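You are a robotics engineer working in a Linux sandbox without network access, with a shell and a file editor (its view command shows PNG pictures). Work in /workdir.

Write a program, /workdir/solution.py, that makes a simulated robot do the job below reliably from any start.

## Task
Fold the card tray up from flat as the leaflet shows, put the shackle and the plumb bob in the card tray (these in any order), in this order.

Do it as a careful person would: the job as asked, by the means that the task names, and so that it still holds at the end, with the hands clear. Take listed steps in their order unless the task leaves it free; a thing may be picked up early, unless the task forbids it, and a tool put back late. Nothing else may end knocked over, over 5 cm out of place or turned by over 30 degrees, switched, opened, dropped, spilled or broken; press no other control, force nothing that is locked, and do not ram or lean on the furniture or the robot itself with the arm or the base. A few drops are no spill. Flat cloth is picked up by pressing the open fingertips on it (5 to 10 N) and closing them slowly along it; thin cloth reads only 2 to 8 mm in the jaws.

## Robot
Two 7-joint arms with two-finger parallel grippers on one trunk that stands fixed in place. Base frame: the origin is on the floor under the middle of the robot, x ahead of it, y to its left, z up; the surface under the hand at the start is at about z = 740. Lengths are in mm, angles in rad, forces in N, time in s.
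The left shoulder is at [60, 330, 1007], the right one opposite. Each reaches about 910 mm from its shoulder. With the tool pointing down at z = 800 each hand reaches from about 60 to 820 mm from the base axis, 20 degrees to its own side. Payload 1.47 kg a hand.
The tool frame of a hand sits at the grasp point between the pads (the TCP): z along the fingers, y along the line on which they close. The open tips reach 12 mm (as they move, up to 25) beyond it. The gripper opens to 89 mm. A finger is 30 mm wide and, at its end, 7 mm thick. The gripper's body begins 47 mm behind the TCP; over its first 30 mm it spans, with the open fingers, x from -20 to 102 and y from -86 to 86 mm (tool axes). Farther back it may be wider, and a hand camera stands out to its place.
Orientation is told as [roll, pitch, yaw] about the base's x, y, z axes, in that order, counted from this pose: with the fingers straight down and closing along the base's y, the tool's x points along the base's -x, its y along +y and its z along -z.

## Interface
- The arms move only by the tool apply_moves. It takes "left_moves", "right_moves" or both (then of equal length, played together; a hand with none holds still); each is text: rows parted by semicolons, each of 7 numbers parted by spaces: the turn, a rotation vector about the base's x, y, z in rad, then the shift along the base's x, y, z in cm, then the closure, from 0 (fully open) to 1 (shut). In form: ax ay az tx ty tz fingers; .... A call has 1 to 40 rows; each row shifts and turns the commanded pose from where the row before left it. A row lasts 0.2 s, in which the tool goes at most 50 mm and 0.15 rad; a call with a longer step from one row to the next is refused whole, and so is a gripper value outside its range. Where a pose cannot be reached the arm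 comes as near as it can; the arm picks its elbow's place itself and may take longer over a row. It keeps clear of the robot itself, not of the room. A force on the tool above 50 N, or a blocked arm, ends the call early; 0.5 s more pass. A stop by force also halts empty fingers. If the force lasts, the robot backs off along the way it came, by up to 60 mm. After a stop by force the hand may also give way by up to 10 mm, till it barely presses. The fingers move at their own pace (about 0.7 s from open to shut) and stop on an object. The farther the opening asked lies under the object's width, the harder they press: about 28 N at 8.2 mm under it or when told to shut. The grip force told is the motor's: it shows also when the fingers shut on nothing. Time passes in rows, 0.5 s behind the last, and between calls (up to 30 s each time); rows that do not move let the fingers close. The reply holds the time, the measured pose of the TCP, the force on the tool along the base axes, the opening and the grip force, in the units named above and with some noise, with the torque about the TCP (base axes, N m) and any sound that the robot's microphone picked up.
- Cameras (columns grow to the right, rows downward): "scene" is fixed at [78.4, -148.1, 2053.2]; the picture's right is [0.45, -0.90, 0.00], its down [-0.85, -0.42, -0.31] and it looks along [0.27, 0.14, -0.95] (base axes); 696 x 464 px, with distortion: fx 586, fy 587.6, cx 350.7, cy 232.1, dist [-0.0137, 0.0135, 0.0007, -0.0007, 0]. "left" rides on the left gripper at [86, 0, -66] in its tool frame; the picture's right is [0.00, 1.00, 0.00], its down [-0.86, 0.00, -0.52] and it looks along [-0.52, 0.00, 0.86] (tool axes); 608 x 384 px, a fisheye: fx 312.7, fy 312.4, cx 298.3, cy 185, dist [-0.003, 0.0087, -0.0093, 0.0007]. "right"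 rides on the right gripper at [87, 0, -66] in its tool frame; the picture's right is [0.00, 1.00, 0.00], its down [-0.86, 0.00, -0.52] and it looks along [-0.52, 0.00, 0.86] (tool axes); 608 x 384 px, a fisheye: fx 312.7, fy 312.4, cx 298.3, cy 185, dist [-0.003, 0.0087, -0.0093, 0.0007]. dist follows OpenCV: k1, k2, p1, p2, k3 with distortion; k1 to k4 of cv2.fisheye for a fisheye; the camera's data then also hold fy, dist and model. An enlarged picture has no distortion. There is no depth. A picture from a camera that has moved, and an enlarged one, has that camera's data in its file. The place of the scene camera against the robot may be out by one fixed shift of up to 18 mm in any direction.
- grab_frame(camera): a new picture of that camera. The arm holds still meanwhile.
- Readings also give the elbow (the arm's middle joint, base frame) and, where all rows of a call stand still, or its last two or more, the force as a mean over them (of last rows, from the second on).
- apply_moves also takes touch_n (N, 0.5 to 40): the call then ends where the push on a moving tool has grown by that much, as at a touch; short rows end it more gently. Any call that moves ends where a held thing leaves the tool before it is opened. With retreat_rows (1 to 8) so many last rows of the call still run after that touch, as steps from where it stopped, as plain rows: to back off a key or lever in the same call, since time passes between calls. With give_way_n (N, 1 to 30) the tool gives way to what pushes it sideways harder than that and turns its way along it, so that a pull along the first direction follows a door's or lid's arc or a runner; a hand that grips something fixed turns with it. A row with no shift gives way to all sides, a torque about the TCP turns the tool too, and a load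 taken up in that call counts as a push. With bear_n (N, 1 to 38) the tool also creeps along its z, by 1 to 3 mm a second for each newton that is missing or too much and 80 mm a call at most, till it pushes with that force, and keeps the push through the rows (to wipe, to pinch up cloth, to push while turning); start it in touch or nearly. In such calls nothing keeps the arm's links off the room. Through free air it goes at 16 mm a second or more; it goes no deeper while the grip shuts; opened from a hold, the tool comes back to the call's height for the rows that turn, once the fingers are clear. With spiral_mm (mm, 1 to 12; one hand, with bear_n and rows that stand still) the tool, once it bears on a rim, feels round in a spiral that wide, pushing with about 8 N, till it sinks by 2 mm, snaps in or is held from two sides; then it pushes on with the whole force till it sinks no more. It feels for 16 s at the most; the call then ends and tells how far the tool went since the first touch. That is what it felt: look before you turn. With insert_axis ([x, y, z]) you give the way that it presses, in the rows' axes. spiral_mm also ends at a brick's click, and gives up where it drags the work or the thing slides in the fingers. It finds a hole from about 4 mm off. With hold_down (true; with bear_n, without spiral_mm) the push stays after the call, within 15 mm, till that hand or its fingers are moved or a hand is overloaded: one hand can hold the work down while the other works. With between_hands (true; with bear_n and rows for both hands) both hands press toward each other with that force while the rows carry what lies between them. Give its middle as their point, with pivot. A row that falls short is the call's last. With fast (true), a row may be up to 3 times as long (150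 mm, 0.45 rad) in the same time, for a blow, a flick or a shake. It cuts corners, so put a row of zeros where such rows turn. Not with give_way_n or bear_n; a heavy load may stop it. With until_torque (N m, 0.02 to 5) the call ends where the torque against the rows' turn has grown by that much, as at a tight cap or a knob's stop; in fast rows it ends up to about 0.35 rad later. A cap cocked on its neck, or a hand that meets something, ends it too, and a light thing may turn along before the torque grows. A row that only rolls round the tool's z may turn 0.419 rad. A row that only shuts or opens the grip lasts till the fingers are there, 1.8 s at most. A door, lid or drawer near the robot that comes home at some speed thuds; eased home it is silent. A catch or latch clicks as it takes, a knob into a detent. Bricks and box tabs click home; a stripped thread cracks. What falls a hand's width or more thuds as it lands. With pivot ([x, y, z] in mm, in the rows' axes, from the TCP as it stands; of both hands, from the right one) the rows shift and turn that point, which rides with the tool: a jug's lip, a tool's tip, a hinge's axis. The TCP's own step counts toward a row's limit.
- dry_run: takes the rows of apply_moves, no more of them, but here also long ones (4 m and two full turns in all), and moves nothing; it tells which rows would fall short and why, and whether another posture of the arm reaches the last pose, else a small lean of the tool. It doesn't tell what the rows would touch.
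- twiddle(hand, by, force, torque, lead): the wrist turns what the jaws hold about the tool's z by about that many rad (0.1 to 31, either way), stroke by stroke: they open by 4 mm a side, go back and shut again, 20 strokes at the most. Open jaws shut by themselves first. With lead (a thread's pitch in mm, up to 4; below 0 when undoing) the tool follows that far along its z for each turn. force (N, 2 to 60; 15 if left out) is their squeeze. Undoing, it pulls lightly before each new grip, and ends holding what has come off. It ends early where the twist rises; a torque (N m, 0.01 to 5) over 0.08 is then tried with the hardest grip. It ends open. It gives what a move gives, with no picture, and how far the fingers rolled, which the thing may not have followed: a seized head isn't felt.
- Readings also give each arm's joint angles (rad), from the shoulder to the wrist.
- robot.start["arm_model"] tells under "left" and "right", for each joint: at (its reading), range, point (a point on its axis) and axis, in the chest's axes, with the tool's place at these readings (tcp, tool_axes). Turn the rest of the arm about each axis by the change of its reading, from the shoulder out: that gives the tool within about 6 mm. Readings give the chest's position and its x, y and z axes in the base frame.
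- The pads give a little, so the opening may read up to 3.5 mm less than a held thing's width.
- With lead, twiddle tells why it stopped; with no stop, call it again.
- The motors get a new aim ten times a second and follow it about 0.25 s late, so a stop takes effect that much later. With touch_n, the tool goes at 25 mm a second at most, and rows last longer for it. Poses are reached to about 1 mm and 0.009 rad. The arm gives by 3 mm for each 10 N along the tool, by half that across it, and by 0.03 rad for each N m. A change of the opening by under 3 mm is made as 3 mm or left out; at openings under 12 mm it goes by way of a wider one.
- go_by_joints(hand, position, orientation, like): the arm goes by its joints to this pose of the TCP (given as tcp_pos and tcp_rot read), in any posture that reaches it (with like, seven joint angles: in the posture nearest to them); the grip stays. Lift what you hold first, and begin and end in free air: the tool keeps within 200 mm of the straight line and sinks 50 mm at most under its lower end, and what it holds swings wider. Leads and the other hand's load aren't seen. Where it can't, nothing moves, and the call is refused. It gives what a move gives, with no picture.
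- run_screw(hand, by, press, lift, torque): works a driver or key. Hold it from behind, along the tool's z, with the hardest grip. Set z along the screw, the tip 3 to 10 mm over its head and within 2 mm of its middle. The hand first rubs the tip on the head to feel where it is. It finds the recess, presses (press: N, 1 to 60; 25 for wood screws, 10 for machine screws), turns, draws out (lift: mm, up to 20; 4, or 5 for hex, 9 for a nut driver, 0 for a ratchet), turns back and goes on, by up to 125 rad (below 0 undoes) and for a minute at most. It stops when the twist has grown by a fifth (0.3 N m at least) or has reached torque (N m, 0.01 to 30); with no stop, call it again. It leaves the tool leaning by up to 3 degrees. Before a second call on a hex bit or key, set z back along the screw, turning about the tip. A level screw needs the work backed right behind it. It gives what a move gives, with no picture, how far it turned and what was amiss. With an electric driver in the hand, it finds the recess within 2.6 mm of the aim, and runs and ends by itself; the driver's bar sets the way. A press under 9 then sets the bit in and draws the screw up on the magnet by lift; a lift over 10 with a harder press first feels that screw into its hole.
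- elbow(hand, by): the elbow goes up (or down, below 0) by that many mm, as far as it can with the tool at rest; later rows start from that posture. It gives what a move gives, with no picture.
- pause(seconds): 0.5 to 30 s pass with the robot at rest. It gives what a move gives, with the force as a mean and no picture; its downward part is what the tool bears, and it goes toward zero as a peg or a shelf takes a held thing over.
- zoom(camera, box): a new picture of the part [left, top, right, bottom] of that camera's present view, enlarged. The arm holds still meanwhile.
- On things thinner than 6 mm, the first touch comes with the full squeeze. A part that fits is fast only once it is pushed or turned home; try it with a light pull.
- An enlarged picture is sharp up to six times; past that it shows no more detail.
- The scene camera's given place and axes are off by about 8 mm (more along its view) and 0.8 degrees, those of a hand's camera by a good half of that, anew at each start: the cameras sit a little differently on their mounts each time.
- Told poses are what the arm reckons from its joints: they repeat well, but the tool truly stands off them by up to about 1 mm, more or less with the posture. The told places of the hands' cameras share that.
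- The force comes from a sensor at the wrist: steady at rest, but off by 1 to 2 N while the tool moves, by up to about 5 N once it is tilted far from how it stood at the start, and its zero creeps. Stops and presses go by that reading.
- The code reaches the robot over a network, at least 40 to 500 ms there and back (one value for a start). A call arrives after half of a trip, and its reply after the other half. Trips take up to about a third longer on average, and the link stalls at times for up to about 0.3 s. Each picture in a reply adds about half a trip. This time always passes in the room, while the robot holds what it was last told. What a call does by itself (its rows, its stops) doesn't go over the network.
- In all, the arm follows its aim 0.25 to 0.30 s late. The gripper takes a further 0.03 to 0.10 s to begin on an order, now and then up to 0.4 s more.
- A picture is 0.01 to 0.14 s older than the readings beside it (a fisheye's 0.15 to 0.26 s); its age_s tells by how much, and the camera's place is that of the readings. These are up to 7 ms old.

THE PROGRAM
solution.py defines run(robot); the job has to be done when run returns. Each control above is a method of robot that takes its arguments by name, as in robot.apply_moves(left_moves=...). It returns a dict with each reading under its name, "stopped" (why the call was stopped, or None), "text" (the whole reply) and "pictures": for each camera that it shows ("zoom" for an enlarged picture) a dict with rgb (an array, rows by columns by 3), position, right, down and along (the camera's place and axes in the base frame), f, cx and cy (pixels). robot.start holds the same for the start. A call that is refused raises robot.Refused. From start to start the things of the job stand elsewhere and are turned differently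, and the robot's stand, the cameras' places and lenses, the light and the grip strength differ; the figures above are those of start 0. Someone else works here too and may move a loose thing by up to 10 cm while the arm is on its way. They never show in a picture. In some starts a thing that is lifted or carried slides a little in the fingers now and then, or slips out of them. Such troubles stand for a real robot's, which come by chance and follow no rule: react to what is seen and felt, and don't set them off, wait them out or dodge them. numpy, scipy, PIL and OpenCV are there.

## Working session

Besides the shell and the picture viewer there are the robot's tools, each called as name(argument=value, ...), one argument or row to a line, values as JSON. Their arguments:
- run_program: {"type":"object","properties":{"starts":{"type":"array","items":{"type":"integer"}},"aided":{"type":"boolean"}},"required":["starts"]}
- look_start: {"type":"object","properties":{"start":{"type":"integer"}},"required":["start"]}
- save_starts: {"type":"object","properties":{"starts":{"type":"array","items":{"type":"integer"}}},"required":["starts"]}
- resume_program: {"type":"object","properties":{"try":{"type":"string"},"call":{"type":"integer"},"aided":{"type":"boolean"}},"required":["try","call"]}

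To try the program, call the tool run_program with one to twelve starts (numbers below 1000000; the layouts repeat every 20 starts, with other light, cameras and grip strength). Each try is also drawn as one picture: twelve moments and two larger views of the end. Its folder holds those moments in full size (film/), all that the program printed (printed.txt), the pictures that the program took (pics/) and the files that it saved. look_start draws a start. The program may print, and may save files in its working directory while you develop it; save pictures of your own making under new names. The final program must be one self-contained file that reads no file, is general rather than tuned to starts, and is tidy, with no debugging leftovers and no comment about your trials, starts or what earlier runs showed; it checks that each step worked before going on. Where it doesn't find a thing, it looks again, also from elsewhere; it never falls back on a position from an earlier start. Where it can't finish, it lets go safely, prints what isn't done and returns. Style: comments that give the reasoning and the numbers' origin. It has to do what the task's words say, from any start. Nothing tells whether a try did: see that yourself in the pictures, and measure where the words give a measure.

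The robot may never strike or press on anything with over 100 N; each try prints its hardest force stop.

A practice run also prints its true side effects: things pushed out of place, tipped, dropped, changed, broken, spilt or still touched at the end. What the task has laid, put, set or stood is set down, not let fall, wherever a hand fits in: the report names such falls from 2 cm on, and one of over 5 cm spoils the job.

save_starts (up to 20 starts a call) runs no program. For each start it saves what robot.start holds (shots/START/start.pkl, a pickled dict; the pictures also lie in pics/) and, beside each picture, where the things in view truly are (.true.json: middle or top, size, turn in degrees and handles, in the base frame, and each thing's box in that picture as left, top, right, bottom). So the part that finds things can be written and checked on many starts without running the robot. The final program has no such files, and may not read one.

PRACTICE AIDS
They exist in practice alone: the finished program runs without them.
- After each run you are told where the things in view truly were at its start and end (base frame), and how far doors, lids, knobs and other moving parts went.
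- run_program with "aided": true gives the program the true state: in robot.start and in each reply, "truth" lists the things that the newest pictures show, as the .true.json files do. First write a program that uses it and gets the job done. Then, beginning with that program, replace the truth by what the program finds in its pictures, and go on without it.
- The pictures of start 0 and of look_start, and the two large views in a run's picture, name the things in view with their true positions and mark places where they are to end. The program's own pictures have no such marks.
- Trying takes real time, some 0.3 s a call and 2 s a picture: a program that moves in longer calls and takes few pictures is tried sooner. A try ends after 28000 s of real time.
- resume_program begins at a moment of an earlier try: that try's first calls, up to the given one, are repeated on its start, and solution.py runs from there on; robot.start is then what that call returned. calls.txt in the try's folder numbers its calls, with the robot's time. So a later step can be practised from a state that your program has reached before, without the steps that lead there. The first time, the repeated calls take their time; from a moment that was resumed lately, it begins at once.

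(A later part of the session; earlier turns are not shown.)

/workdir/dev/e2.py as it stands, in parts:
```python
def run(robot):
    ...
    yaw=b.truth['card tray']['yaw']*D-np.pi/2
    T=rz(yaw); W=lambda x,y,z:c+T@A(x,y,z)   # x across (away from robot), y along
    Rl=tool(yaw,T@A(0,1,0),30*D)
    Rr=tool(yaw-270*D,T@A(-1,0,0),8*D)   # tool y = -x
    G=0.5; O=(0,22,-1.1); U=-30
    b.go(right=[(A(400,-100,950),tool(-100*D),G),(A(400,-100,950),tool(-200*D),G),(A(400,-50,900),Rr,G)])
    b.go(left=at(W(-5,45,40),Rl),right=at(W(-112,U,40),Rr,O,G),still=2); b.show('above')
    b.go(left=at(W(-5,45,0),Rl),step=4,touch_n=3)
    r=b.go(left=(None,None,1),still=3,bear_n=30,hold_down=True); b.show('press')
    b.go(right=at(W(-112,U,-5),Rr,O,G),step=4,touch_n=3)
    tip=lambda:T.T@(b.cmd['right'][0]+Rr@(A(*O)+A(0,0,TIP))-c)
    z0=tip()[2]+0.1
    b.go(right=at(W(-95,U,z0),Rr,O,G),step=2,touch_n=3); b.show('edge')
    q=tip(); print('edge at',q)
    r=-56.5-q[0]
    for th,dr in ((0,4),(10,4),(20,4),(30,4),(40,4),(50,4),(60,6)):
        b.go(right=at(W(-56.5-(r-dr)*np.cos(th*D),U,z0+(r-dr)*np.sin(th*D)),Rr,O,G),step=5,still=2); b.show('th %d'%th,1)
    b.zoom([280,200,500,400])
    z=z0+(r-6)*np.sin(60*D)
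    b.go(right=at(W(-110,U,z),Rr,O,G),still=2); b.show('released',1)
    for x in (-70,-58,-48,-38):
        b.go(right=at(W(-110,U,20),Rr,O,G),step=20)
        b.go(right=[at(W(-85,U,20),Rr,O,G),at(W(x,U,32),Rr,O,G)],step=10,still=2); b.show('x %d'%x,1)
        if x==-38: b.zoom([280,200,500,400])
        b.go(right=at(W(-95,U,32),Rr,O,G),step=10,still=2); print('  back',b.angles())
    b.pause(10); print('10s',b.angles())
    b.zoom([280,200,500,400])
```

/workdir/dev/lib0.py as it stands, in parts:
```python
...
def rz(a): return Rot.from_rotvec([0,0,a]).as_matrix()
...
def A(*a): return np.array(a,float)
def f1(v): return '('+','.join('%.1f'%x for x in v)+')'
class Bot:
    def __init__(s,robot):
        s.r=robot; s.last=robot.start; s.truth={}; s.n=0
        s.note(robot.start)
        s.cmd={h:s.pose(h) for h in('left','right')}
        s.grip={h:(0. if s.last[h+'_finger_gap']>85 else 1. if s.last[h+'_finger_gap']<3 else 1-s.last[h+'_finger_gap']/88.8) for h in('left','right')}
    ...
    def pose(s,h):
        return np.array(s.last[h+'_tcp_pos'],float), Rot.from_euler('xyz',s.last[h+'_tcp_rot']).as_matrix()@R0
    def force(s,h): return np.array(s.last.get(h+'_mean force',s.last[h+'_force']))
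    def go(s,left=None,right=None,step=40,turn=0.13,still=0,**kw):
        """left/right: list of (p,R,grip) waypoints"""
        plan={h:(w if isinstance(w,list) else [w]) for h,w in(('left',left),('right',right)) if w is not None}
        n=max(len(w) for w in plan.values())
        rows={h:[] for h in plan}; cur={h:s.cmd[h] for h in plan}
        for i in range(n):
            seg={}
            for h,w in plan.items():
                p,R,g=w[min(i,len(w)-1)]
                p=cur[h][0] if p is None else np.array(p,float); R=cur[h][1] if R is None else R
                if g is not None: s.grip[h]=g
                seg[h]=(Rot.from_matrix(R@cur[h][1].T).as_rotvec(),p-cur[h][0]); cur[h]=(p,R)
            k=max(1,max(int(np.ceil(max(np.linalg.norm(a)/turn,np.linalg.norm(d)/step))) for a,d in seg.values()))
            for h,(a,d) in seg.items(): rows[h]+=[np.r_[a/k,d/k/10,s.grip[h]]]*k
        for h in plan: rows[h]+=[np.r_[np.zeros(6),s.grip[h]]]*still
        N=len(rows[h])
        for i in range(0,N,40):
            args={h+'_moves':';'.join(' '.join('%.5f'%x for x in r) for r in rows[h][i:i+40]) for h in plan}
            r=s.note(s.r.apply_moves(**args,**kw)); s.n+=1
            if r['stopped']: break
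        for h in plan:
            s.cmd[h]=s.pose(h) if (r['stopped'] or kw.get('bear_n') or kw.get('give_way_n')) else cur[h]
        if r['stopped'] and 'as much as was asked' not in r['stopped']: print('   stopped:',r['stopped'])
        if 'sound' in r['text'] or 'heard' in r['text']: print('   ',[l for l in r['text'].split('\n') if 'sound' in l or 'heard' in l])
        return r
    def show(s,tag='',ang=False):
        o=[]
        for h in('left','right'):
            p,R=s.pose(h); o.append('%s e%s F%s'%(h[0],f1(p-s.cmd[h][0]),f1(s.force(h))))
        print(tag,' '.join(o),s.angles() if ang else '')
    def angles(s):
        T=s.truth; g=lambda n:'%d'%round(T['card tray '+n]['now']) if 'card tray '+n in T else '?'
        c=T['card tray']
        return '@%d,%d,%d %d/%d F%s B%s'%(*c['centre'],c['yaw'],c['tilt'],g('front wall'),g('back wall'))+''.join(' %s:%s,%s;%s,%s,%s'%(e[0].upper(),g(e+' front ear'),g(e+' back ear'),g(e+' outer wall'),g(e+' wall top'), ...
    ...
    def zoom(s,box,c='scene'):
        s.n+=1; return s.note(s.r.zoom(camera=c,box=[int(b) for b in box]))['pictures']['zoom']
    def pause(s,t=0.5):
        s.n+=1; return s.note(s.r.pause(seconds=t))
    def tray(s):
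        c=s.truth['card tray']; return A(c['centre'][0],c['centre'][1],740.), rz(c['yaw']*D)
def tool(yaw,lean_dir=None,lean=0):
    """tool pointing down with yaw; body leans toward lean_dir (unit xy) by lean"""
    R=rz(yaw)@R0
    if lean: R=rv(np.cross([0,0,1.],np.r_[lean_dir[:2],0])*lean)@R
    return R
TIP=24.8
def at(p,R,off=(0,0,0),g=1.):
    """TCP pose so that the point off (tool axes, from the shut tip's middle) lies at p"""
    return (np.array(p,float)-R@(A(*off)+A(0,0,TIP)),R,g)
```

run_program(
  starts=[4],
  aided=true,
)

```text
start 4: the program ran to its end; ended at 69 s after 30 calls; force stops 0; side effects: card tray is still touched; picture: runs/008_start4/film.png
truly, at the start (base frame, mm): card tray middle [434.0, 123.0, 741.0], turned 94.0 degrees; shackle middle [490.0, -125.0, 759.0], turned 21.0 degrees; card tray inside top [430.0, 123.0, 743.0], turned 94.0 degrees; plumb bob middle [529.0, -227.0, 761.0], turned 101.0 degrees; goods board middle [509.0, -175.0, 744.0], turned 21.0 degrees; card tray left inner wall middle [446.0, -43.0, 741.0], turned to -0.0 degrees (shut 90.0, open 0.0); card tray right outer wall middle [426.0, 236.0, 741.0], turned to 0.0 degrees (shut 90.0, open 0.0); card tray right wall top middle [424.0, 263.0, 741.0], turned to -0.0 degrees (shut 90.0, open 0.0); card tray right back ear middle [347.0, 227.0, 741.0], turned to -0.0 degrees (shut 90.0, open 0.0); card tray right inner wall middle [422.0, 290.0, 741.0], turned to -0.0 degrees (shut 90.0, open 0.0); card tray left wall top middle [444.0, -16.0, 741.0], turned to -0.0 degrees (shut 90.0, open 0.0); card tray right front ear middle [505.0, 238.0, 741.0], turned to -0.0 degrees (shut 90.0, open 0.0); card tray back wall middle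 [354.0, 118.0, 741.0], turned to -0.0 degrees (shut 90.0, open 0.0); leaflet middle [653.0, 266.0, 873.0], turned -85.0 degrees; card tray front wall middle [514.0, 129.0, 741.0], turned to -0.0 degrees (shut 90.0, open 0.0); card tray left outer wall middle [442.0, 11.0, 741.0], turned to 0.0 degrees (shut 90.0, open 0.0)
truly, at the end (base frame, mm): card tray middle [436.0, 121.0, 741.0], turned 94.0 degrees; shackle middle [491.0, -127.0, 759.0], turned 20.0 degrees; card tray inside top [432.0, 121.0, 743.0], turned 94.0 degrees; plumb bob middle [529.0, -229.0, 761.0], turned 100.0 degrees; card tray right outer wall middle [428.0, 233.0, 742.0], turned to 0.0 degrees (shut 90.0, open 0.0); card tray back wall middle [355.0, 115.0, 742.0], turned to 0.0 degrees (shut 90.0, open 0.0); card tray right wall top middle [426.0, 260.0, 742.0], turned to -0.0 degrees (shut 90.0, open 0.0); card tray right back ear middle [349.0, 225.0, 742.0], turned to 0.0 degrees (shut 90.0, open 0.0); card tray left back ear middle [364.0, 6.0, 742.0], turned to 0.0 degrees (shut 90.0, open 0.0); card tray right front ear middle [507.0, 236.0, 742.0], turned to 0.0 degrees (shut 90.0, open 0.0); card tray front wall middle [516.0, 126.0, 742.0], turned to 0.0 degrees (shut 90.0, open 0.0); card tray right inner wall middle [424.0, 287.0, 742.0], turned to -0.0 degrees (shut 90.0, open 0.0); card tray left outer wall middle [444.0, 9.0, 741.0], turned to -0.0 degrees (shut 90.0, open 0.0); card tray left wall top middle [446.0, -19.0, 742.0], turned to 0.0 degrees (shut 90.0, open 0.0); card tray left inner wall middle [447.0, -45.0, 742.0], turned to 0.0 degrees (shut 90.0, open 0.0); card tray left front ear middle [523.0, 17.0, 742.0], turned to 0.0 degrees (shut 90.0, open 0.0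)
truly, parts that move: card tray left inner wall turns from 90 (shut) to 0 (open) degrees: -0 at the start, -0 to -0 on the way, 0 at the end; card tray right outer wall turns from 90 (shut) to 0 (open) degrees: 0 at the start, 0 to 0 on the way, 0 at the end; card tray right wall top turns from 90 (shut) to 0 (open) degrees: -0 at the start, -0 to -0 on the way, -0 at the end; card tray right back ear turns from 90 (shut) to 0 (open) degrees: -0 at the start, -0 to -0 on the way, 0 at the end; card tray right inner wall turns from 90 (shut) to 0 (open) degrees: -0 at the start, -0 to -0 on the way, -0 at the end; card tray left wall top turns from 90 (shut) to 0 (open) degrees: -0 at the start, -0 to -0 on the way, 0 at the end; card tray right front ear turns from 90 (shut) to 0 (open) degrees: -0 at the start, -0 to -0 on the way, 0 at the end; card tray back wall turns from 90 (shut) to 0 (open) degrees: -0 at the start, -0 to -0 on the way, 0 at the end
above l e(-0.2,-0.9,0.3) F(1.6,-0.2,-1.5) r e(-0.8,0.5,-1.3) F(-0.4,0.3,-0.5) 
press l e(0.0,0.0,0.0) F(-5.5,9.1,21.9) r e(-1.3,0.3,-1.1) F(-0.6,0.1,-0.0) 
edge l e(0.2,-0.1,0.0) F(-6.8,11.1,27.8) r e(0.0,0.0,0.0) F(-0.1,0.3,-0.2) 
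edge at [-110.2  -29.5    0.9]
th 0 l e(0.2,-0.2,0.0) F(-6.8,10.9,27.6) r e(0.2,-0.4,0.1) F(-0.8,-0.2,0.3) @435,122,741 94/0 F0 B0 L:0,0;0,0,0 R:0,0;0,0,0
th 10 l e(0.2,-0.3,0.0) F(-6.7,10.8,27.6) r e(0.0,0.1,-0.2) F(0.0,-0.1,-0.1) @435,122,741 94/0 F0 B0 L:0,0;0,0,0 R:0,0;0,0,0
th 20 l e(0.3,-0.3,0.0) F(-6.5,10.7,27.5) r e(0.1,0.1,-0.3) F(-0.1,-0.2,0.1) @435,122,741 94/0 F0 B0 L:0,0;0,0,0 R:0,0;0,0,0
th 30 l e(0.3,-0.4,0.0) F(-6.4,10.6,27.5) r e(-0.7,-0.3,-0.1) F(-0.2,0.1,-0.5) @435,122,741 94/0 F0 B0 L:0,0;0,0,0 R:0,0;0,0,0
th 40 l e(0.4,-0.4,0.0) F(-6.3,10.4,27.4) r e(-0.2,0.1,-0.1) F(-0.7,-0.2,-0.0) @435,122,741 94/0 F0 B0 L:0,0;0,0,0 R:0,0;0,0,0
th 50 l e(0.4,-0.5,0.0) F(-6.2,10.3,27.3) r e(0.4,-0.4,0.3) F(-0.4,-0.0,-0.1) @435,122,741 94/0 F0 B0 L:0,0;0,0,0 R:0,0;0,0,0
th 60 l e(0.4,-0.5,0.0) F(-6.2,10.2,27.2) r e(-0.1,0.1,-0.6) F(-0.5,0.0,-0.3) @435,122,741 94/0 F0 B0 L:0,0;0,0,0 R:0,0;0,0,0
released l e(0.4,-0.6,-0.1) F(-6.0,10.0,27.1) r e(-0.2,0.0,-0.2) F(-0.8,0.1,-0.2) @435,122,741 94/0 F0 B0 L:0,0;0,0,0 R:0,0;0,0,0
x -70 l e(0.5,-0.7,-0.1) F(-5.9,9.8,27.0) r e(-0.3,0.0,-0.1) F(-0.3,-0.2,-0.2) @435,122,741 94/0 F0 B0 L:0,0;0,0,0 R:0,0;0,0,0
  back @436,121,741 94/0 F0 B0 L:0,0;0,0,0 R:0,0;0,0,0
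x -58 l e(0.6,-0.9,-0.1) F(-5.6,9.4,26.8) r e(-0.4,-0.7,-0.6) F(-0.7,0.2,-0.2) @436,121,741 94/0 F0 B0 L:0,0;0,0,0 R:0,0;0,0,0
  back @436,121,741 94/0 F0 B0 L:0,0;0,0,0 R:0,0;0,0,0
x -48 l e(0.7,-1.0,-0.1) F(-5.9,9.0,27.9) r e(-0.2,-0.5,0.1) F(-0.1,0.2,0.1) @436,121,741 94/0 F0 B0 L:0,0;0,0,0 R:0,0;0,0,0
  back @436,121,741 94/0 F0 B0 L:0,0;0,0,0 R:0,0;0,0,0
x -38 l e(0.9,-1.4,-0.2) F(-5.6,8.7,27.7) r e(-0.1,0.2,-0.5) F(-0.3,-0.0,-0.3) @436,121,741 94/0 F0 B0 L:0,0;0,0,0 R:0,0;0,0,0
  back @436,121,741 94/0 F0 B0 L:0,0;0,0,0 R:0,0;0,0,0
10s @436,121,741 94/0 F0 B0 L:0,0;0,0,0 R:0,0;0,0,0
```

```bash
cd /workdir; python3 - <<'EOF'
s=open('dev/lib0.py').read()
s=s.replace("""        n=max(len(w) for w in plan.values())
""","""        if s.both and not kw.get('bear_n'):
            for h in('left','right'): plan.setdefault(h,[(None,None,None)])
        n=max(len(w) for w in plan.values())
""").replace("s.r=robot;","s.both=True; s.r=robot;")
s=s.replace("""            s.cmd[h]=s.pose(h) if (r['stopped'] or kw.get('bear_n') or kw.get('give_way_n')) else cur[h]""","""            moved=np.abs(np.array(rows[h])[:,:6]).sum()>1e-6
            s.cmd[h]=s.pose(h) if ((r['stopped'] and moved) or kw.get('bear_n') or kw.get('give_way_n')) else cur[h]""")
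open('dev/lib0.py','w').write(s)
s=open('dev/e2.py').read()
s=s.replace("r=b.go(left=(None,None,1),still=3,bear_n=30,hold_down=True); b.show('press')","b.go(left=(b.cmd['left'][0]+A(0,0,-7),None,1),still=2); b.show('press')")
s=s.replace("""    b.go(right=at(W(-95,U,z0),Rr,O,G),step=2,touch_n=3); b.show('edge')
    q=tip(); print('edge at',q)
    r=-56.5-q[0]
""","""    z0+=0.4; r=47
""").replace("((0,4),(10,4)","((0,0),(0,4),(10,4)")
open('dev/e2.py','w').write(s)
EOF
./mk dev/lib0.py dev/e2.py
```

```text
(no output)
```

run_program(
  starts=[4],
  aided=true,
)

```text
start 4: the program ran to its end; ended at 69 s after 30 calls; force stops 0; side effects: card tray is still touched; picture: runs/009_start4/film.png
truly, at the start (base frame, mm): card tray middle [434.0, 123.0, 741.0], turned 94.0 degrees; shackle middle [490.0, -125.0, 759.0], turned 21.0 degrees; card tray inside top [430.0, 123.0, 743.0], turned 94.0 degrees; plumb bob middle [529.0, -227.0, 761.0], turned 101.0 degrees; goods board middle [509.0, -175.0, 744.0], turned 21.0 degrees; card tray left inner wall middle [446.0, -43.0, 741.0], turned to -0.0 degrees (shut 90.0, open 0.0); card tray right outer wall middle [426.0, 236.0, 741.0], turned to 0.0 degrees (shut 90.0, open 0.0); card tray right wall top middle [424.0, 263.0, 741.0], turned to -0.0 degrees (shut 90.0, open 0.0); card tray right back ear middle [347.0, 227.0, 741.0], turned to -0.0 degrees (shut 90.0, open 0.0); card tray right inner wall middle [422.0, 290.0, 741.0], turned to -0.0 degrees (shut 90.0, open 0.0); card tray left wall top middle [444.0, -16.0, 741.0], turned to -0.0 degrees (shut 90.0, open 0.0); card tray right front ear middle [505.0, 238.0, 741.0], turned to -0.0 degrees (shut 90.0, open 0.0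); card tray back wall middle [354.0, 118.0, 741.0], turned to -0.0 degrees (shut 90.0, open 0.0); leaflet middle [653.0, 266.0, 873.0], turned -85.0 degrees; card tray front wall middle [514.0, 129.0, 741.0], turned to -0.0 degrees (shut 90.0, open 0.0); card tray left outer wall middle [442.0, 11.0, 741.0], turned to 0.0 degrees (shut 90.0, open 0.0)
truly, at the end (base frame, mm): card tray middle [436.0, 124.0, 741.0], turned 94.0 degrees; shackle middle [490.0, -125.0, 759.0], turned 20.0 degrees; card tray inside top [432.0, 123.0, 743.0], turned 94.0 degrees; plumb bob middle [529.0, -227.0, 761.0], turned 100.0 degrees; card tray right outer wall middle [428.0, 236.0, 742.0], turned to 0.0 degrees (shut 90.0, open 0.0); card tray back wall middle [356.0, 118.0, 742.0], turned to 0.9 degrees (shut 90.0, open 0.0); card tray right wall top middle [426.0, 263.0, 742.0], turned to -0.0 degrees (shut 90.0, open 0.0); card tray right back ear middle [349.0, 227.0, 742.0], turned to 0.0 degrees (shut 90.0, open 0.0); card tray left back ear middle [366.0, 9.0, 742.0], turned to 0.0 degrees (shut 90.0, open 0.0); card tray right front ear middle [507.0, 239.0, 742.0], turned to 0.0 degrees (shut 90.0, open 0.0); card tray front wall middle [517.0, 130.0, 742.0], turned to 0.0 degrees (shut 90.0, open 0.0); card tray right inner wall middle [424.0, 290.0, 742.0], turned to -0.0 degrees (shut 90.0, open 0.0); card tray left outer wall middle [445.0, 12.0, 742.0], turned to 0.0 degrees (shut 90.0, open 0.0); card tray left wall top middle [447.0, -16.0, 742.0], turned to -0.0 degrees (shut 90.0, open 0.0); card tray left inner wall middle [449.0, -42.0, 742.0], turned to -0.0 degrees (shut 90.0, open 0.0); card tray left front ear middle [524.0, 21.0, 742.0], turned to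 0.0 degrees (shut 90.0, open 0.0)
truly, parts that move: card tray left inner wall turns from 90 (shut) to 0 (open) degrees: -0 at the start, -0 to -0 on the way, -0 at the end; card tray right outer wall turns from 90 (shut) to 0 (open) degrees: 0 at the start, 0 to 0 on the way, 0 at the end; card tray right wall top turns from 90 (shut) to 0 (open) degrees: -0 at the start, -0 to -0 on the way, -0 at the end; card tray right back ear turns from 90 (shut) to 0 (open) degrees: -0 at the start, -0 to -0 on the way, 0 at the end; card tray right inner wall turns from 90 (shut) to 0 (open) degrees: -0 at the start, -0 to -0 on the way, -0 at the end; card tray left wall top turns from 90 (shut) to 0 (open) degrees: -0 at the start, -0 to -0 on the way, -0 at the end; card tray right front ear turns from 90 (shut) to 0 (open) degrees: -0 at the start, -0 to -0 on the way, 0 at the end; card tray back wall turns from 90 (shut) to 0 (open) degrees: -0 at the start, -0 to 1 on the way, 0.9 at the end
above l e(-0.4,-0.4,-0.8) F(1.6,-0.3,-1.5) r e(-0.5,0.2,-1.3) F(-0.5,0.3,-0.5) 
press l e(0.0,0.1,5.4) F(-4.4,2.7,17.8) r e(-0.8,-0.1,-1.0) F(-0.7,0.1,-0.1) 
th 0 l e(0.1,0.5,6.9) F(-0.3,0.4,3.6) r e(-0.5,-0.4,-0.4) F(-0.2,0.3,0.1) @434,123,741 94/0 F0 B0 L:0,0;0,0,0 R:0,0;0,0,0
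th 0 l e(1.1,0.8,6.8) F(1.3,0.6,3.0) r e(-1.4,-0.2,-0.7) F(-3.5,-0.9,0.9) @436,124,741 94/0 F0 B0 L:0,0;0,0,0 R:0,0;0,0,0
th 10 l e(1.2,0.8,6.7) F(1.5,0.6,2.9) r e(-0.1,-1.1,-0.5) F(-0.2,-0.1,0.0) @437,124,741 94/0 F0 B1 L:0,0;0,0,0 R:0,0;0,0,0
th 20 l e(1.2,0.8,6.8) F(1.5,0.6,2.9) r e(-0.4,-0.7,-0.8) F(-0.1,-0.0,0.1) @437,124,741 94/0 F0 B1 L:0,0;0,0,0 R:0,0;0,0,0
th 30 l e(1.1,0.8,6.8) F(1.5,0.6,2.9) r e(-0.0,-0.2,-0.6) F(-0.2,0.1,-0.4) @437,124,741 94/0 F0 B1 L:0,0;0,0,0 R:0,0;0,0,0
th 40 l e(1.1,0.8,6.8) F(1.5,0.6,2.9) r e(-0.2,-0.5,-0.3) F(-0.7,-0.2,0.1) @437,124,741 94/0 F0 B1 L:0,0;0,0,0 R:0,0;0,0,0
th 50 l e(1.1,0.8,6.8) F(1.5,0.6,2.9) r e(-0.3,-0.8,-0.1) F(-0.5,0.1,-0.1) @437,124,741 94/0 F0 B1 L:0,0;0,0,0 R:0,0;0,0,0
th 60 l e(1.1,0.8,6.8) F(1.5,0.6,2.9) r e(-0.4,-0.7,-0.3) F(-0.5,-0.2,-0.3) @437,124,741 94/0 F0 B1 L:0,0;0,0,0 R:0,0;0,0,0
released l e(1.0,0.8,6.7) F(1.4,0.6,3.0) r e(-0.1,-0.9,-0.3) F(-0.8,0.1,-0.2) @437,124,741 94/0 F0 B1 L:0,0;0,0,0 R:0,0;0,0,0
x -70 l e(1.0,0.8,6.7) F(1.3,0.6,3.0) r e(-0.3,-0.9,0.1) F(0.1,-0.2,0.1) @437,124,741 94/0 F0 B1 L:0,0;0,0,0 R:0,0;0,0,0
  back @437,124,741 94/0 F0 B1 L:0,0;0,0,0 R:0,0;0,0,0
x -58 l e(1.0,0.7,6.7) F(1.3,0.6,3.0) r e(-0.2,-0.7,-0.6) F(-0.3,0.2,-0.2) @437,124,741 94/0 F0 B1 L:0,0;0,0,0 R:0,0;0,0,0
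  back @437,124,741 94/0 F0 B1 L:0,0;0,0,0 R:0,0;0,0,0
x -48 l e(0.9,0.7,6.7) F(1.2,0.7,3.0) r e(-0.3,-1.3,-0.7) F(-0.3,-0.3,0.2) @436,124,741 94/0 F0 B1 L:0,0;0,0,0 R:0,0;0,0,0
  back @436,124,741 94/0 F0 B1 L:0,0;0,0,0 R:0,0;0,0,0
x -38 l e(0.9,0.7,6.7) F(1.3,0.6,3.0) r e(0.1,-0.7,-0.7) F(-0.3,0.1,-0.3) @436,124,741 94/0 F0 B1 L:0,0;0,0,0 R:0,0;0,0,0
  back @436,124,741 94/0 F0 B1 L:0,0;0,0,0 R:0,0;0,0,0
10s @436,124,741 94/0 F0 B1 L:0,0;0,0,0 R:0,0;0,0,0
```

```bash
cd /workdir; python3 - <<'EOF'
s=open('dev/lib0.py').read()
s=s.replace("(r['stopped'] and moved)","r['stopped']")
open('dev/lib0.py','w').write(s)
s=open('dev/e2.py').read()
P="    b.go(left=(b.cmd['left'][0]+A(0,0,-7),None,1),still=2); b.show('press')\n"
s=s.replace(P,"").replace("    z0+=0.4; r=47\n","    z0+=0.2; r=47\n"+P.replace('-7','-8'))
s=s.replace("b.show('th %d'%th,1)","print(th,f1(b.force('left')),f1(b.force('right')),b.angles()[:32])").replace("b.show('x %d'%x,1)","print('x',x,f1(b.force('right')),b.angles()[:32])").replace("print('  back',b.angles())","print('  back',b.angles()[:32])")
open('dev/e2.py','w').write(s)
EOF
./mk dev/lib0.py dev/e2.py
```

```text
(no output)
```

run_program(
  starts=[4],
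  aided=true,
)

```text
start 4: the program ran to its end; ended at 69 s after 30 calls; force stops 0; side effects: card tray is still touched; picture: runs/010_start4/film.png
truly, at the start (base frame, mm): card tray middle [434.0, 123.0, 741.0], turned 94.0 degrees; shackle middle [490.0, -125.0, 759.0], turned 21.0 degrees; card tray inside top [430.0, 123.0, 743.0], turned 94.0 degrees; plumb bob middle [529.0, -227.0, 761.0], turned 101.0 degrees; goods board middle [509.0, -175.0, 744.0], turned 21.0 degrees; card tray left inner wall middle [446.0, -43.0, 741.0], turned to -0.0 degrees (shut 90.0, open 0.0); card tray right outer wall middle [426.0, 236.0, 741.0], turned to 0.0 degrees (shut 90.0, open 0.0); card tray right wall top middle [424.0, 263.0, 741.0], turned to -0.0 degrees (shut 90.0, open 0.0); card tray right back ear middle [347.0, 227.0, 741.0], turned to -0.0 degrees (shut 90.0, open 0.0); card tray right inner wall middle [422.0, 290.0, 741.0], turned to -0.0 degrees (shut 90.0, open 0.0); card tray left wall top middle [444.0, -16.0, 741.0], turned to -0.0 degrees (shut 90.0, open 0.0); card tray right front ear middle [505.0, 238.0, 741.0], turned to -0.0 degrees (shut 90.0, open 0.0); card tray back wall middle [354.0, 118.0, 741.0], turned to -0.0 degrees (shut 90.0, open 0.0); leaflet middle [653.0, 266.0, 873.0], turned -85.0 degrees; card tray front wall middle [514.0, 129.0, 741.0], turned to -0.0 degrees (shut 90.0, open 0.0); card tray left outer wall middle [442.0, 11.0, 741.0], turned to 0.0 degrees (shut 90.0, open 0.0)
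truly, at the end (base frame, mm): card tray middle [435.0, 123.0, 741.0], turned 94.0 degrees; shackle middle [490.0, -125.0, 759.0], turned 20.0 degrees; card tray inside top [431.0, 123.0, 743.0], turned 94.0 degrees; plumb bob middle [529.0, -227.0, 761.0], turned 100.0 degrees; card tray right outer wall middle [427.0, 235.0, 741.0], turned to 0.0 degrees (shut 90.0, open 0.0); card tray back wall middle [354.0, 117.0, 741.0], turned to 0.0 degrees (shut 90.0, open 0.0); card tray right wall top middle [425.0, 262.0, 742.0], turned to -0.0 degrees (shut 90.0, open 0.0); card tray right back ear middle [348.0, 227.0, 742.0], turned to 0.0 degrees (shut 90.0, open 0.0); card tray left back ear middle [363.0, 8.0, 742.0], turned to 0.0 degrees (shut 90.0, open 0.0); card tray right front ear middle [506.0, 237.0, 742.0], turned to 0.0 degrees (shut 90.0, open 0.0); card tray front wall middle [515.0, 128.0, 741.0], turned to 0.0 degrees (shut 90.0, open 0.0); card tray right inner wall middle [423.0, 289.0, 742.0], turned to -0.0 degrees (shut 90.0, open 0.0); card tray left outer wall middle [442.0, 11.0, 741.0], turned to -0.0 degrees (shut 90.0, open 0.0); card tray left wall top middle [444.0, -17.0, 741.0], turned to 0.0 degrees (shut 90.0, open 0.0); card tray left inner wall middle [446.0, -43.0, 741.0], turned to -0.0 degrees (shut 90.0, open 0.0); card tray left front ear middle [521.0, 19.0, 742.0], turned to 0.0 degrees (shut 90.0, open 0.0)
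truly, parts that move: card tray left inner wall turns from 90 (shut) to 0 (open) degrees: -0 at the start, -0 to -0 on the way, -0 at the end; card tray right outer wall turns from 90 (shut) to 0 (open) degrees: 0 at the start, 0 to 0 on the way, 0 at the end; card tray right wall top turns from 90 (shut) to 0 (open) degrees: -0 at the start, -0 to -0 on the way, -0 at the end; card tray right back ear turns from 90 (shut) to 0 (open) degrees: -0 at the start, -0 to -0 on the way, 0 at the end; card tray right inner wall turns from 90 (shut) to 0 (open) degrees: -0 at the start, -0 to -0 on the way, -0 at the end; card tray left wall top turns from 90 (shut) to 0 (open) degrees: -0 at the start, -0 to -0 on the way, 0 at the end; card tray right front ear turns from 90 (shut) to 0 (open) degrees: -0 at the start, -0 to -0 on the way, 0 at the end; card tray back wall turns from 90 (shut) to 0 (open) degrees: -0 at the start, -0 to -0 on the way, 0 at the end
above l e(-0.4,-0.4,-0.8) F(1.6,-0.3,-1.5) r e(-0.5,0.2,-1.3) F(-0.5,0.3,-0.5) 
press l e(0.1,0.1,6.2) F(-5.0,3.2,19.0) r e(-1.2,-0.6,0.2) F(-0.2,0.0,-0.1) 
0 (-5.0,3.1,19.6) (-0.3,-0.1,-0.1) @434,123,741 94/0 F0 B0 L:0,0;0,
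0 (-4.8,3.0,19.4) (-2.5,-0.9,2.8) @434,123,741 94/0 F0 B0 L:0,0;0,
10 (-4.8,3.1,19.5) (-0.1,0.4,-0.1) @434,123,741 94/0 F0 B0 L:0,0;0,
20 (-4.7,3.0,19.4) (-0.4,-0.1,0.0) @434,123,741 94/0 F0 B0 L:0,0;0,
30 (-4.6,3.0,19.4) (-0.2,0.1,-0.3) @434,123,741 94/0 F0 B0 L:0,0;0,
40 (-4.6,3.0,19.3) (-0.6,-0.1,-0.3) @434,123,741 94/0 F0 B0 L:0,0;0,
50 (-4.5,2.9,19.3) (-0.5,0.1,-0.1) @434,123,741 94/0 F0 B0 L:0,0;0,
60 (-4.5,2.9,19.2) (-0.5,-0.2,-0.4) @434,123,741 94/0 F0 B0 L:0,0;0,
released l e(0.3,0.0,6.2) F(-4.4,2.8,19.2) r e(-1.3,-0.6,-0.2) F(-0.8,0.0,-0.1) @434,123,741 94/0 F0 B0 L:0,0;0,0,0 R:0,0;0,0,0
x -70 (-0.0,-0.2,-0.0) @434,123,741 94/0 F0 B0 L:0,0;0,
  back @434,123,741 94/0 F0 B0 L:0,0;0,
x -58 (-0.2,0.1,-0.2) @435,123,741 94/0 F0 B0 L:0,0;0,
  back @435,123,741 94/0 F0 B0 L:0,0;0,
x -48 (-0.2,-0.3,0.2) @435,123,741 94/0 F0 B0 L:0,0;0,
  back @435,123,741 94/0 F0 B0 L:0,0;0,
x -38 (-0.3,-0.0,-0.2) @435,123,741 94/0 F0 B0 L:0,0;0,
  back @435,123,741 94/0 F0 B0 L:0,0;0,
10s @435,123,741 94/0 F0 B0 L:0,0;0,0,0 R:0,0;0,0,0
```

```bash
cd /workdir; cat > dev/e3.py <<'EOF'
def run(robot):
    b=Bot(robot)
    c,T=b.tray()
    yaw=b.truth['card tray']['yaw']*D-np.pi/2
    T=rz(yaw); W=lambda x,y,z:c+T@A(x,y,z)   # x across (away from robot), y along
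    Rl=tool(yaw,T@A(0,1,0),30*D); U=-35
    b.go(right=[(A(400,-100,950),tool(-100*D),0),(A(400,-100,950),tool(-200*D),0),(A(400,-50,900),tool(-265*D),0)])
    b.go(left=at(W(-5,45,40),Rl))
    b.go(left=at(W(-5,45,0),Rl),step=4,touch_n=3)
    hold=b.cmd['left'][0].copy()
    for G,lean,down,push in ((0,2.5,0.5,4),(0,2.5,1.5,4),(0,2.5,0.5,7),(0,2.5,-0.3,5),(0,5,0.7,5),(0,10,0.7,5),(0,20,0.7,5),(0.5,5.5,0.7,5),(1,0,0.7,3),(1,-8,0.7,3),(1,5,0.7,3)):
        Rr=tool(yaw-270*D,T@A(-1,0,0),lean*D)
        O={0:(0,44.4,-12.2),0.5:(0,22,-1.1),1:(0,-7,0)}[G]
        c=b.tray()[0]
        b.go(right=at(W(-110,U,12),Rr,O,G),still=4)
        b.go(right=at(W(-110,U,-5),Rr,O,G),step=3,touch_n=3)
        tip=lambda:T.T@(b.cmd['right'][0]+Rr@(A(*O)+A(0,0,TIP))-c)
        zt=tip()[2]; z0=zt-down
        b.go(left=(hold+A(0,0,-8),None,1),right=at(W(-110,U,z0),Rr,O,G),still=1)
        r=47.5-push
        b.go(right=at(W(-56.5-r,U,z0),Rr,O,G),step=4,still=2); f0=b.force('right')
        o=''
        for th in (6,14):
            b.go(right=at(W(-56.5-r*np.cos(th*D),U,z0+r*np.sin(th*D)),Rr,O,G),step=5,still=2); o+=f1(b.force('right'))+' B%.0f '%b.truth['card tray back wall']['now']
        print(G,lean,down,push,'zt%.1f'%zt,f1(f0),o,'gap',b.last['right_finger_gap'],end=' ')
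        b.go(right=[at(W(-115,U,12),Rr,O,G),at(W(-115,U,25),Rr,O,G)],still=1); print('rest %.1f'%b.truth['card tray back wall']['now'],end=' ')
        b.go(right=[at(W(-95,U,25),Rr,O,G),at(W(-95,U,zt+2),Rr,O,G),(None,None,G),at(W(-95,U,25),Rr,O,G)],step=15); print('flat %.1f'%b.truth['card tray back wall']['now'])
EOF
./mk dev/lib0.py dev/e3.py
```

```text
(no output)
```

run_program(
  starts=[4],
  aided=true,
)

```text
start 4: the program ran to its end; ended at 169 s after 91 calls; force stops 0; side effects: card tray is still touched; picture: runs/011_start4/film.png
truly, at the start (base frame, mm): card tray middle [434.0, 123.0, 741.0], turned 94.0 degrees; shackle middle [490.0, -125.0, 759.0], turned 21.0 degrees; card tray inside top [430.0, 123.0, 743.0], turned 94.0 degrees; plumb bob middle [529.0, -227.0, 761.0], turned 101.0 degrees; goods board middle [509.0, -175.0, 744.0], turned 21.0 degrees; card tray left inner wall middle [446.0, -43.0, 741.0], turned to -0.0 degrees (shut 90.0, open 0.0); card tray right outer wall middle [426.0, 236.0, 741.0], turned to 0.0 degrees (shut 90.0, open 0.0); card tray right wall top middle [424.0, 263.0, 741.0], turned to -0.0 degrees (shut 90.0, open 0.0); card tray right back ear middle [347.0, 227.0, 741.0], turned to -0.0 degrees (shut 90.0, open 0.0); card tray right inner wall middle [422.0, 290.0, 741.0], turned to -0.0 degrees (shut 90.0, open 0.0); card tray left wall top middle [444.0, -16.0, 741.0], turned to -0.0 degrees (shut 90.0, open 0.0); card tray right front ear middle [505.0, 238.0, 741.0], turned to -0.0 degrees (shut 90.0, open 0.0); card tray back wall middle [354.0, 118.0, 741.0], turned to -0.0 degrees (shut 90.0, open 0.0); leaflet middle [653.0, 266.0, 873.0], turned -85.0 degrees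; card tray front wall middle [514.0, 129.0, 741.0], turned to -0.0 degrees (shut 90.0, open 0.0); card tray left outer wall middle [442.0, 11.0, 741.0], turned to 0.0 degrees (shut 90.0, open 0.0)
truly, at the end (base frame, mm): card tray middle [440.0, 123.0, 741.0], turned 96.0 degrees; shackle middle [492.0, -126.0, 759.0], turned 20.0 degrees; card tray inside top [436.0, 123.0, 743.0], turned 96.0 degrees; plumb bob middle [529.0, -228.0, 761.0], turned 100.0 degrees; card tray right outer wall middle [429.0, 235.0, 742.0], turned to 0.0 degrees (shut 90.0, open 0.0); card tray back wall middle [360.0, 115.0, 741.0], turned to -0.0 degrees (shut 90.0, open 0.0); card tray right wall top middle [427.0, 263.0, 742.0], turned to -0.0 degrees (shut 90.0, open 0.0); card tray right back ear middle [351.0, 224.0, 742.0], turned to 0.1 degrees (shut 90.0, open 0.0); card tray left back ear middle [372.0, 7.0, 742.0], turned to 0.1 degrees (shut 90.0, open 0.0); card tray right front ear middle [508.0, 240.0, 742.0], turned to 0.0 degrees (shut 90.0, open 0.0); card tray front wall middle [521.0, 131.0, 742.0], turned to 0.0 degrees (shut 90.0, open 0.0); card tray right inner wall middle [424.0, 289.0, 742.0], turned to -0.0 degrees (shut 90.0, open 0.0); card tray left outer wall middle [451.0, 11.0, 742.0], turned to 0.0 degrees (shut 90.0, open 0.0); card tray left wall top middle [454.0, -16.0, 742.0], turned to 0.1 degrees (shut 90.0, open 0.0); card tray left inner wall middle [457.0, -43.0, 742.0], turned to 0.0 degrees (shut 90.0, open 0.0); card tray left front ear middle [530.0, 22.0, 742.0], turned to 0.0 degrees (shut 90.0, open 0.0)
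truly, parts that move: card tray left inner wall turns from 90 (shut) to 0 (open) degrees: -0 at the start, -0 to -0 on the way, 0 at the end; card tray right outer wall turns from 90 (shut) to 0 (open) degrees: 0 at the start, 0 to 0 on the way, 0 at the end; card tray right wall top turns from 90 (shut) to 0 (open) degrees: -0 at the start, -0 to -0 on the way, -0 at the end; card tray right back ear turns from 90 (shut) to 0 (open) degrees: -0 at the start, -0 to 0.1 on the way, 0.1 at the end; card tray right inner wall turns from 90 (shut) to 0 (open) degrees: -0 at the start, -0 to -0 on the way, -0 at the end; card tray left wall top turns from 90 (shut) to 0 (open) degrees: -0 at the start, -0 to 0.1 on the way, 0.1 at the end; card tray right front ear turns from 90 (shut) to 0 (open) degrees: -0 at the start, -0 to -0 on the way, 0 at the end; card tray back wall turns from 90 (shut) to 0 (open) degrees: -0 at the start, -0 to 8.8 on the way, -0 at the end
0 2.5 0.5 4 zt-0.0 (-5.2,-1.3,1.9) (-4.0,-0.7,-0.9) B3 (0.1,0.0,-0.2) B1  gap 88.8 rest 0.6 flat -0.0
0 2.5 1.5 4 zt-0.0 (-4.2,-0.5,3.3) (-3.8,1.1,-0.5) B2 (-0.1,0.0,-0.2) B0  gap 88.8 rest 0.4 flat -0.0
0 2.5 0.5 7 zt0.2 (-8.7,-3.0,3.8) (-7.3,-1.3,-0.1) B2 (-7.0,-1.1,-1.7) B8  gap 88.8 rest 0.1 flat -0.0
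0 2.5 -0.3 5 zt0.1 (-6.8,-2.5,2.8) (-6.2,-1.4,-0.5) B2 (-5.5,-0.2,-2.3) B9  gap 88.8 rest -0.0 flat -0.0
0 5 0.7 5 zt-0.1 (-6.8,-0.9,3.8) (-6.5,0.5,-0.9) B2 (-5.5,0.6,-2.1) B8  gap 88.8 rest 0.1 flat -0.0
0 10 0.7 5 zt0.9 (-6.8,-2.0,2.7) (-7.0,-1.4,-0.2) B2 (-6.1,-0.8,-2.2) B8  gap 88.8 rest 0.0 flat -0.0
0 20 0.7 5 zt1.2 (-3.8,-0.9,5.5) (-0.4,0.2,0.3) B-0 (-0.3,0.1,0.1) B-0  gap 88.8 rest -0.0 flat -0.0
0.5 5.5 0.7 5 zt0.7 (-5.0,-1.0,3.8) (-4.7,0.9,-0.8) B3 (-1.1,0.2,-0.6) B0  gap 44.0 rest 0.2 flat -0.0
1 0 0.7 3 zt-0.2 (-4.4,-0.7,3.4) (-3.2,0.9,-1.2) B2 (-0.5,0.2,-0.3) B1  gap 0.0 rest 0.9 flat -0.0
1 -8 0.7 3 zt-0.5 (-4.4,-0.6,3.6) (-3.0,1.0,-1.1) B3 (0.1,0.2,-0.2) B1  gap 0.0 rest 0.6 flat -0.0
1 5 0.7 3 zt0.4 (-3.4,-1.2,4.8) (-0.5,0.3,-0.2) B-0 (-0.4,0.1,-0.2) B-0  gap 0.0 rest -0.0 flat -0.0
```

```bash
cd /workdir; cat > dev/e2.py <<'EOF'
def run(robot):
    b=Bot(robot)
    c,T=b.tray()
    yaw=b.truth['card tray']['yaw']*D-np.pi/2
    T=rz(yaw); W=lambda x,y,z:c+T@A(x,y,z)   # x across (away from robot), y along
    Rl=tool(yaw,T@A(0,1,0),30*D); U=-35
    b.go(right=[(A(400,-100,950),tool(-100*D),0),(A(400,-100,950),tool(-200*D),0),(A(400,-50,900),tool(-265*D),0)])
    b.go(left=at(W(-15,45,40),Rl))
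    b.go(left=at(W(-15,45,0),Rl),step=4,touch_n=3)
    hold=b.cmd['left'][0].copy()
    G=0; O=(0,44.4,-12.2); Rr=tool(yaw-270*D,T@A(-1,0,0),5*D)
    b.go(right=at(W(-110,U,12),Rr,O,G),still=2)
    b.go(right=at(W(-110,U,-5),Rr,O,G),step=3,touch_n=3)
    tip=lambda:T.T@(b.cmd['right'][0]+Rr@(A(*O)+A(0,0,TIP))-c)
    z0=tip()[2]-0.3
    b.go(left=(hold+A(0,0,-10),None,1),right=at(W(-110,U,z0),Rr,O,G),still=1)
    r=47.5-7
    st=lambda t:print(t,f1(b.force('left')),f1(b.force('right')),b.angles()[:29])
    for th in (0,10,20,30,40,50,60):
        b.go(right=at(W(-56.5-r*np.cos(th*D),U,z0+r*np.sin(th*D)),Rr,O,G),step=5,still=2); st(th)
    b.zoom([280,200,500,400])
    z=z0+r*np.sin(60*D)
    b.go(right=at(W(-110,U,z),Rr,O,G),still=2); st('rel')
    for x in (-70,-58,-48,-38,-28):
        b.go(right=at(W(-110,U,15),Rr,O,G),step=20)
        b.go(right=[at(W(-85,U,15),Rr,O,G),at(W(x,U,28),Rr,O,G)],step=10,still=2); st('x %d'%x)
        if x==-38: b.zoom([280,200,500,400])
        b.go(right=at(W(-95,U,28),Rr,O,G),step=10,still=2); st('  back')
    b.pause(10); print('10s',b.angles())
    b.zoom([280,200,500,400])
EOF
./mk dev/lib0.py dev/e2.py
```

```text
(no output)
```

run_program(
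  starts=[4],
  aided=true,
)

```text
start 4: the program ran to its end; ended at 75 s after 33 calls; force stops 0; side effects: card tray is still touched; picture: runs/012_start4/film.png
truly, at the start (base frame, mm): card tray middle [434.0, 123.0, 741.0], turned 94.0 degrees; shackle middle [490.0, -125.0, 759.0], turned 21.0 degrees; card tray inside top [430.0, 123.0, 743.0], turned 94.0 degrees; plumb bob middle [529.0, -227.0, 761.0], turned 101.0 degrees; goods board middle [509.0, -175.0, 744.0], turned 21.0 degrees; card tray left inner wall middle [446.0, -43.0, 741.0], turned to -0.0 degrees (shut 90.0, open 0.0); card tray right outer wall middle [426.0, 236.0, 741.0], turned to 0.0 degrees (shut 90.0, open 0.0); card tray right wall top middle [424.0, 263.0, 741.0], turned to -0.0 degrees (shut 90.0, open 0.0); card tray right back ear middle [347.0, 227.0, 741.0], turned to -0.0 degrees (shut 90.0, open 0.0); card tray right inner wall middle [422.0, 290.0, 741.0], turned to -0.0 degrees (shut 90.0, open 0.0); card tray left wall top middle [444.0, -16.0, 741.0], turned to -0.0 degrees (shut 90.0, open 0.0); card tray right front ear middle [505.0, 238.0, 741.0], turned to -0.0 degrees (shut 90.0, open 0.0); card tray back wall middle [354.0, 118.0, 741.0], turned to -0.0 degrees (shut 90.0, open 0.0); leaflet middle [653.0, 266.0, 873.0], turned -85.0 degrees; card tray front wall middle [514.0, 129.0, 741.0], turned to -0.0 degrees (shut 90.0, open 0.0); card tray left outer wall middle [442.0, 11.0, 741.0], turned to 0.0 degrees (shut 90.0, open 0.0)
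truly, at the end (base frame, mm): card tray middle [438.0, 123.0, 741.0], turned 95.0 degrees; shackle middle [491.0, -125.0, 759.0], turned 20.0 degrees; card tray inside top [434.0, 123.0, 743.0], turned 95.0 degrees; plumb bob middle [529.0, -227.0, 761.0], turned 100.0 degrees; card tray back wall middle [357.0, 117.0, 741.0], turned to 0.0 degrees (shut 90.0, open 0.0); card tray right outer wall middle [429.0, 236.0, 742.0], turned to 0.0 degrees (shut 90.0, open 0.0); card tray right back ear middle [350.0, 226.0, 742.0], turned to 0.0 degrees (shut 90.0, open 0.0); card tray right wall top middle [426.0, 263.0, 742.0], turned to -0.0 degrees (shut 90.0, open 0.0); card tray left back ear middle [367.0, 8.0, 742.0], turned to 0.0 degrees (shut 90.0, open 0.0); card tray left outer wall middle [447.0, 11.0, 742.0], turned to 0.0 degrees (shut 90.0, open 0.0); card tray right front ear middle [508.0, 239.0, 742.0], turned to 0.0 degrees (shut 90.0, open 0.0); card tray right inner wall middle [424.0, 290.0, 742.0], turned to -0.0 degrees (shut 90.0, open 0.0); card tray front wall middle [518.0, 130.0, 742.0], turned to 0.0 degrees (shut 90.0, open 0.0); card tray left wall top middle [449.0, -16.0, 742.0], turned to 0.0 degrees (shut 90.0, open 0.0); card tray left inner wall middle [451.0, -43.0, 742.0], turned to 0.0 degrees (shut 90.0, open 0.0); card tray left front ear middle [525.0, 21.0, 742.0], turned to 0.0 degrees (shut 90.0, open 0.0)
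truly, parts that move: card tray left inner wall turns from 90 (shut) to 0 (open) degrees: -0 at the start, -0 to -0 on the way, 0 at the end; card tray right outer wall turns from 90 (shut) to 0 (open) degrees: 0 at the start, 0 to 0 on the way, 0 at the end; card tray right wall top turns from 90 (shut) to 0 (open) degrees: -0 at the start, -0 to -0 on the way, -0 at the end; card tray right back ear turns from 90 (shut) to 0 (open) degrees: -0 at the start, -0 to -0 on the way, 0 at the end; card tray right inner wall turns from 90 (shut) to 0 (open) degrees: -0 at the start, -0 to -0 on the way, -0 at the end; card tray left wall top turns from 90 (shut) to 0 (open) degrees: -0 at the start, -0 to -0 on the way, 0 at the end; card tray right front ear turns from 90 (shut) to 0 (open) degrees: -0 at the start, -0 to -0 on the way, 0 at the end; card tray back wall turns from 90 (shut) to 0 (open) degrees: -0 at the start, -0 to 5.1 on the way, 0 at the end
0 (-5.5,3.1,26.2) (-6.9,-2.6,3.0) @436,124,741 94/0 F0 B0 L:0,0
10 (-4.7,3.0,26.0) (-5.5,-1.8,-1.6) @437,124,741 95/0 F0 B5 L:0,0
20 (-4.5,3.0,26.0) (-0.7,0.0,-0.1) @437,124,741 95/0 F0 B0 L:0,0
30 (-4.4,2.9,25.9) (-0.2,-0.1,-0.2) @437,124,741 95/0 F0 B0 L:0,0
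40 (-4.3,2.9,25.9) (-0.1,-0.5,-0.3) @437,124,741 95/0 F0 B0 L:0,0
50 (-4.3,2.9,25.8) (-0.1,-0.1,0.1) @437,124,741 95/0 F0 B0 L:0,0
60 (-4.2,2.9,25.8) (-0.4,0.3,-0.1) @437,124,741 95/0 F0 B0 L:0,0
rel (-4.2,2.9,25.7) (-0.5,0.1,-0.1) @437,124,741 95/0 F0 B0 L:0,0
x -70 (-4.1,2.9,25.6) (-0.3,0.1,-0.2) @437,124,741 95/0 F0 B0 L:0,0
  back (-4.0,2.8,25.6) (-0.4,0.1,-0.1) @437,124,741 95/0 F0 B0 L:0,0
x -58 (-3.9,2.8,25.5) (-0.4,0.1,-0.0) @437,124,741 95/0 F0 B0 L:0,0
  back (-3.8,2.7,25.4) (-0.5,0.3,-0.1) @437,124,741 95/0 F0 B0 L:0,0
x -48 (-3.7,2.6,25.3) (-0.2,0.2,0.0) @437,124,741 95/0 F0 B0 L:0,0
  back (-3.6,2.6,25.3) (-0.3,0.0,-0.0) @437,124,741 95/0 F0 B0 L:0,0
x -38 (-3.5,2.5,25.3) (-0.4,0.1,-0.2) @437,124,741 95/0 F0 B0 L:0,0
  back (-3.4,2.5,25.2) (-0.1,-0.2,-0.1) @437,124,741 95/0 F0 B0 L:0,0
x -28 (-3.4,2.5,25.2) (-0.5,0.0,-0.4) @437,124,741 95/0 F0 B0 L:0,0
  back (-3.2,2.4,25.1) (-0.1,-0.2,0.2) @437,124,741 95/0 F0 B0 L:0,0
10s @438,123,741 95/0 F0 B0 L:0,0;0,0,0 R:0,0;0,0,0
```

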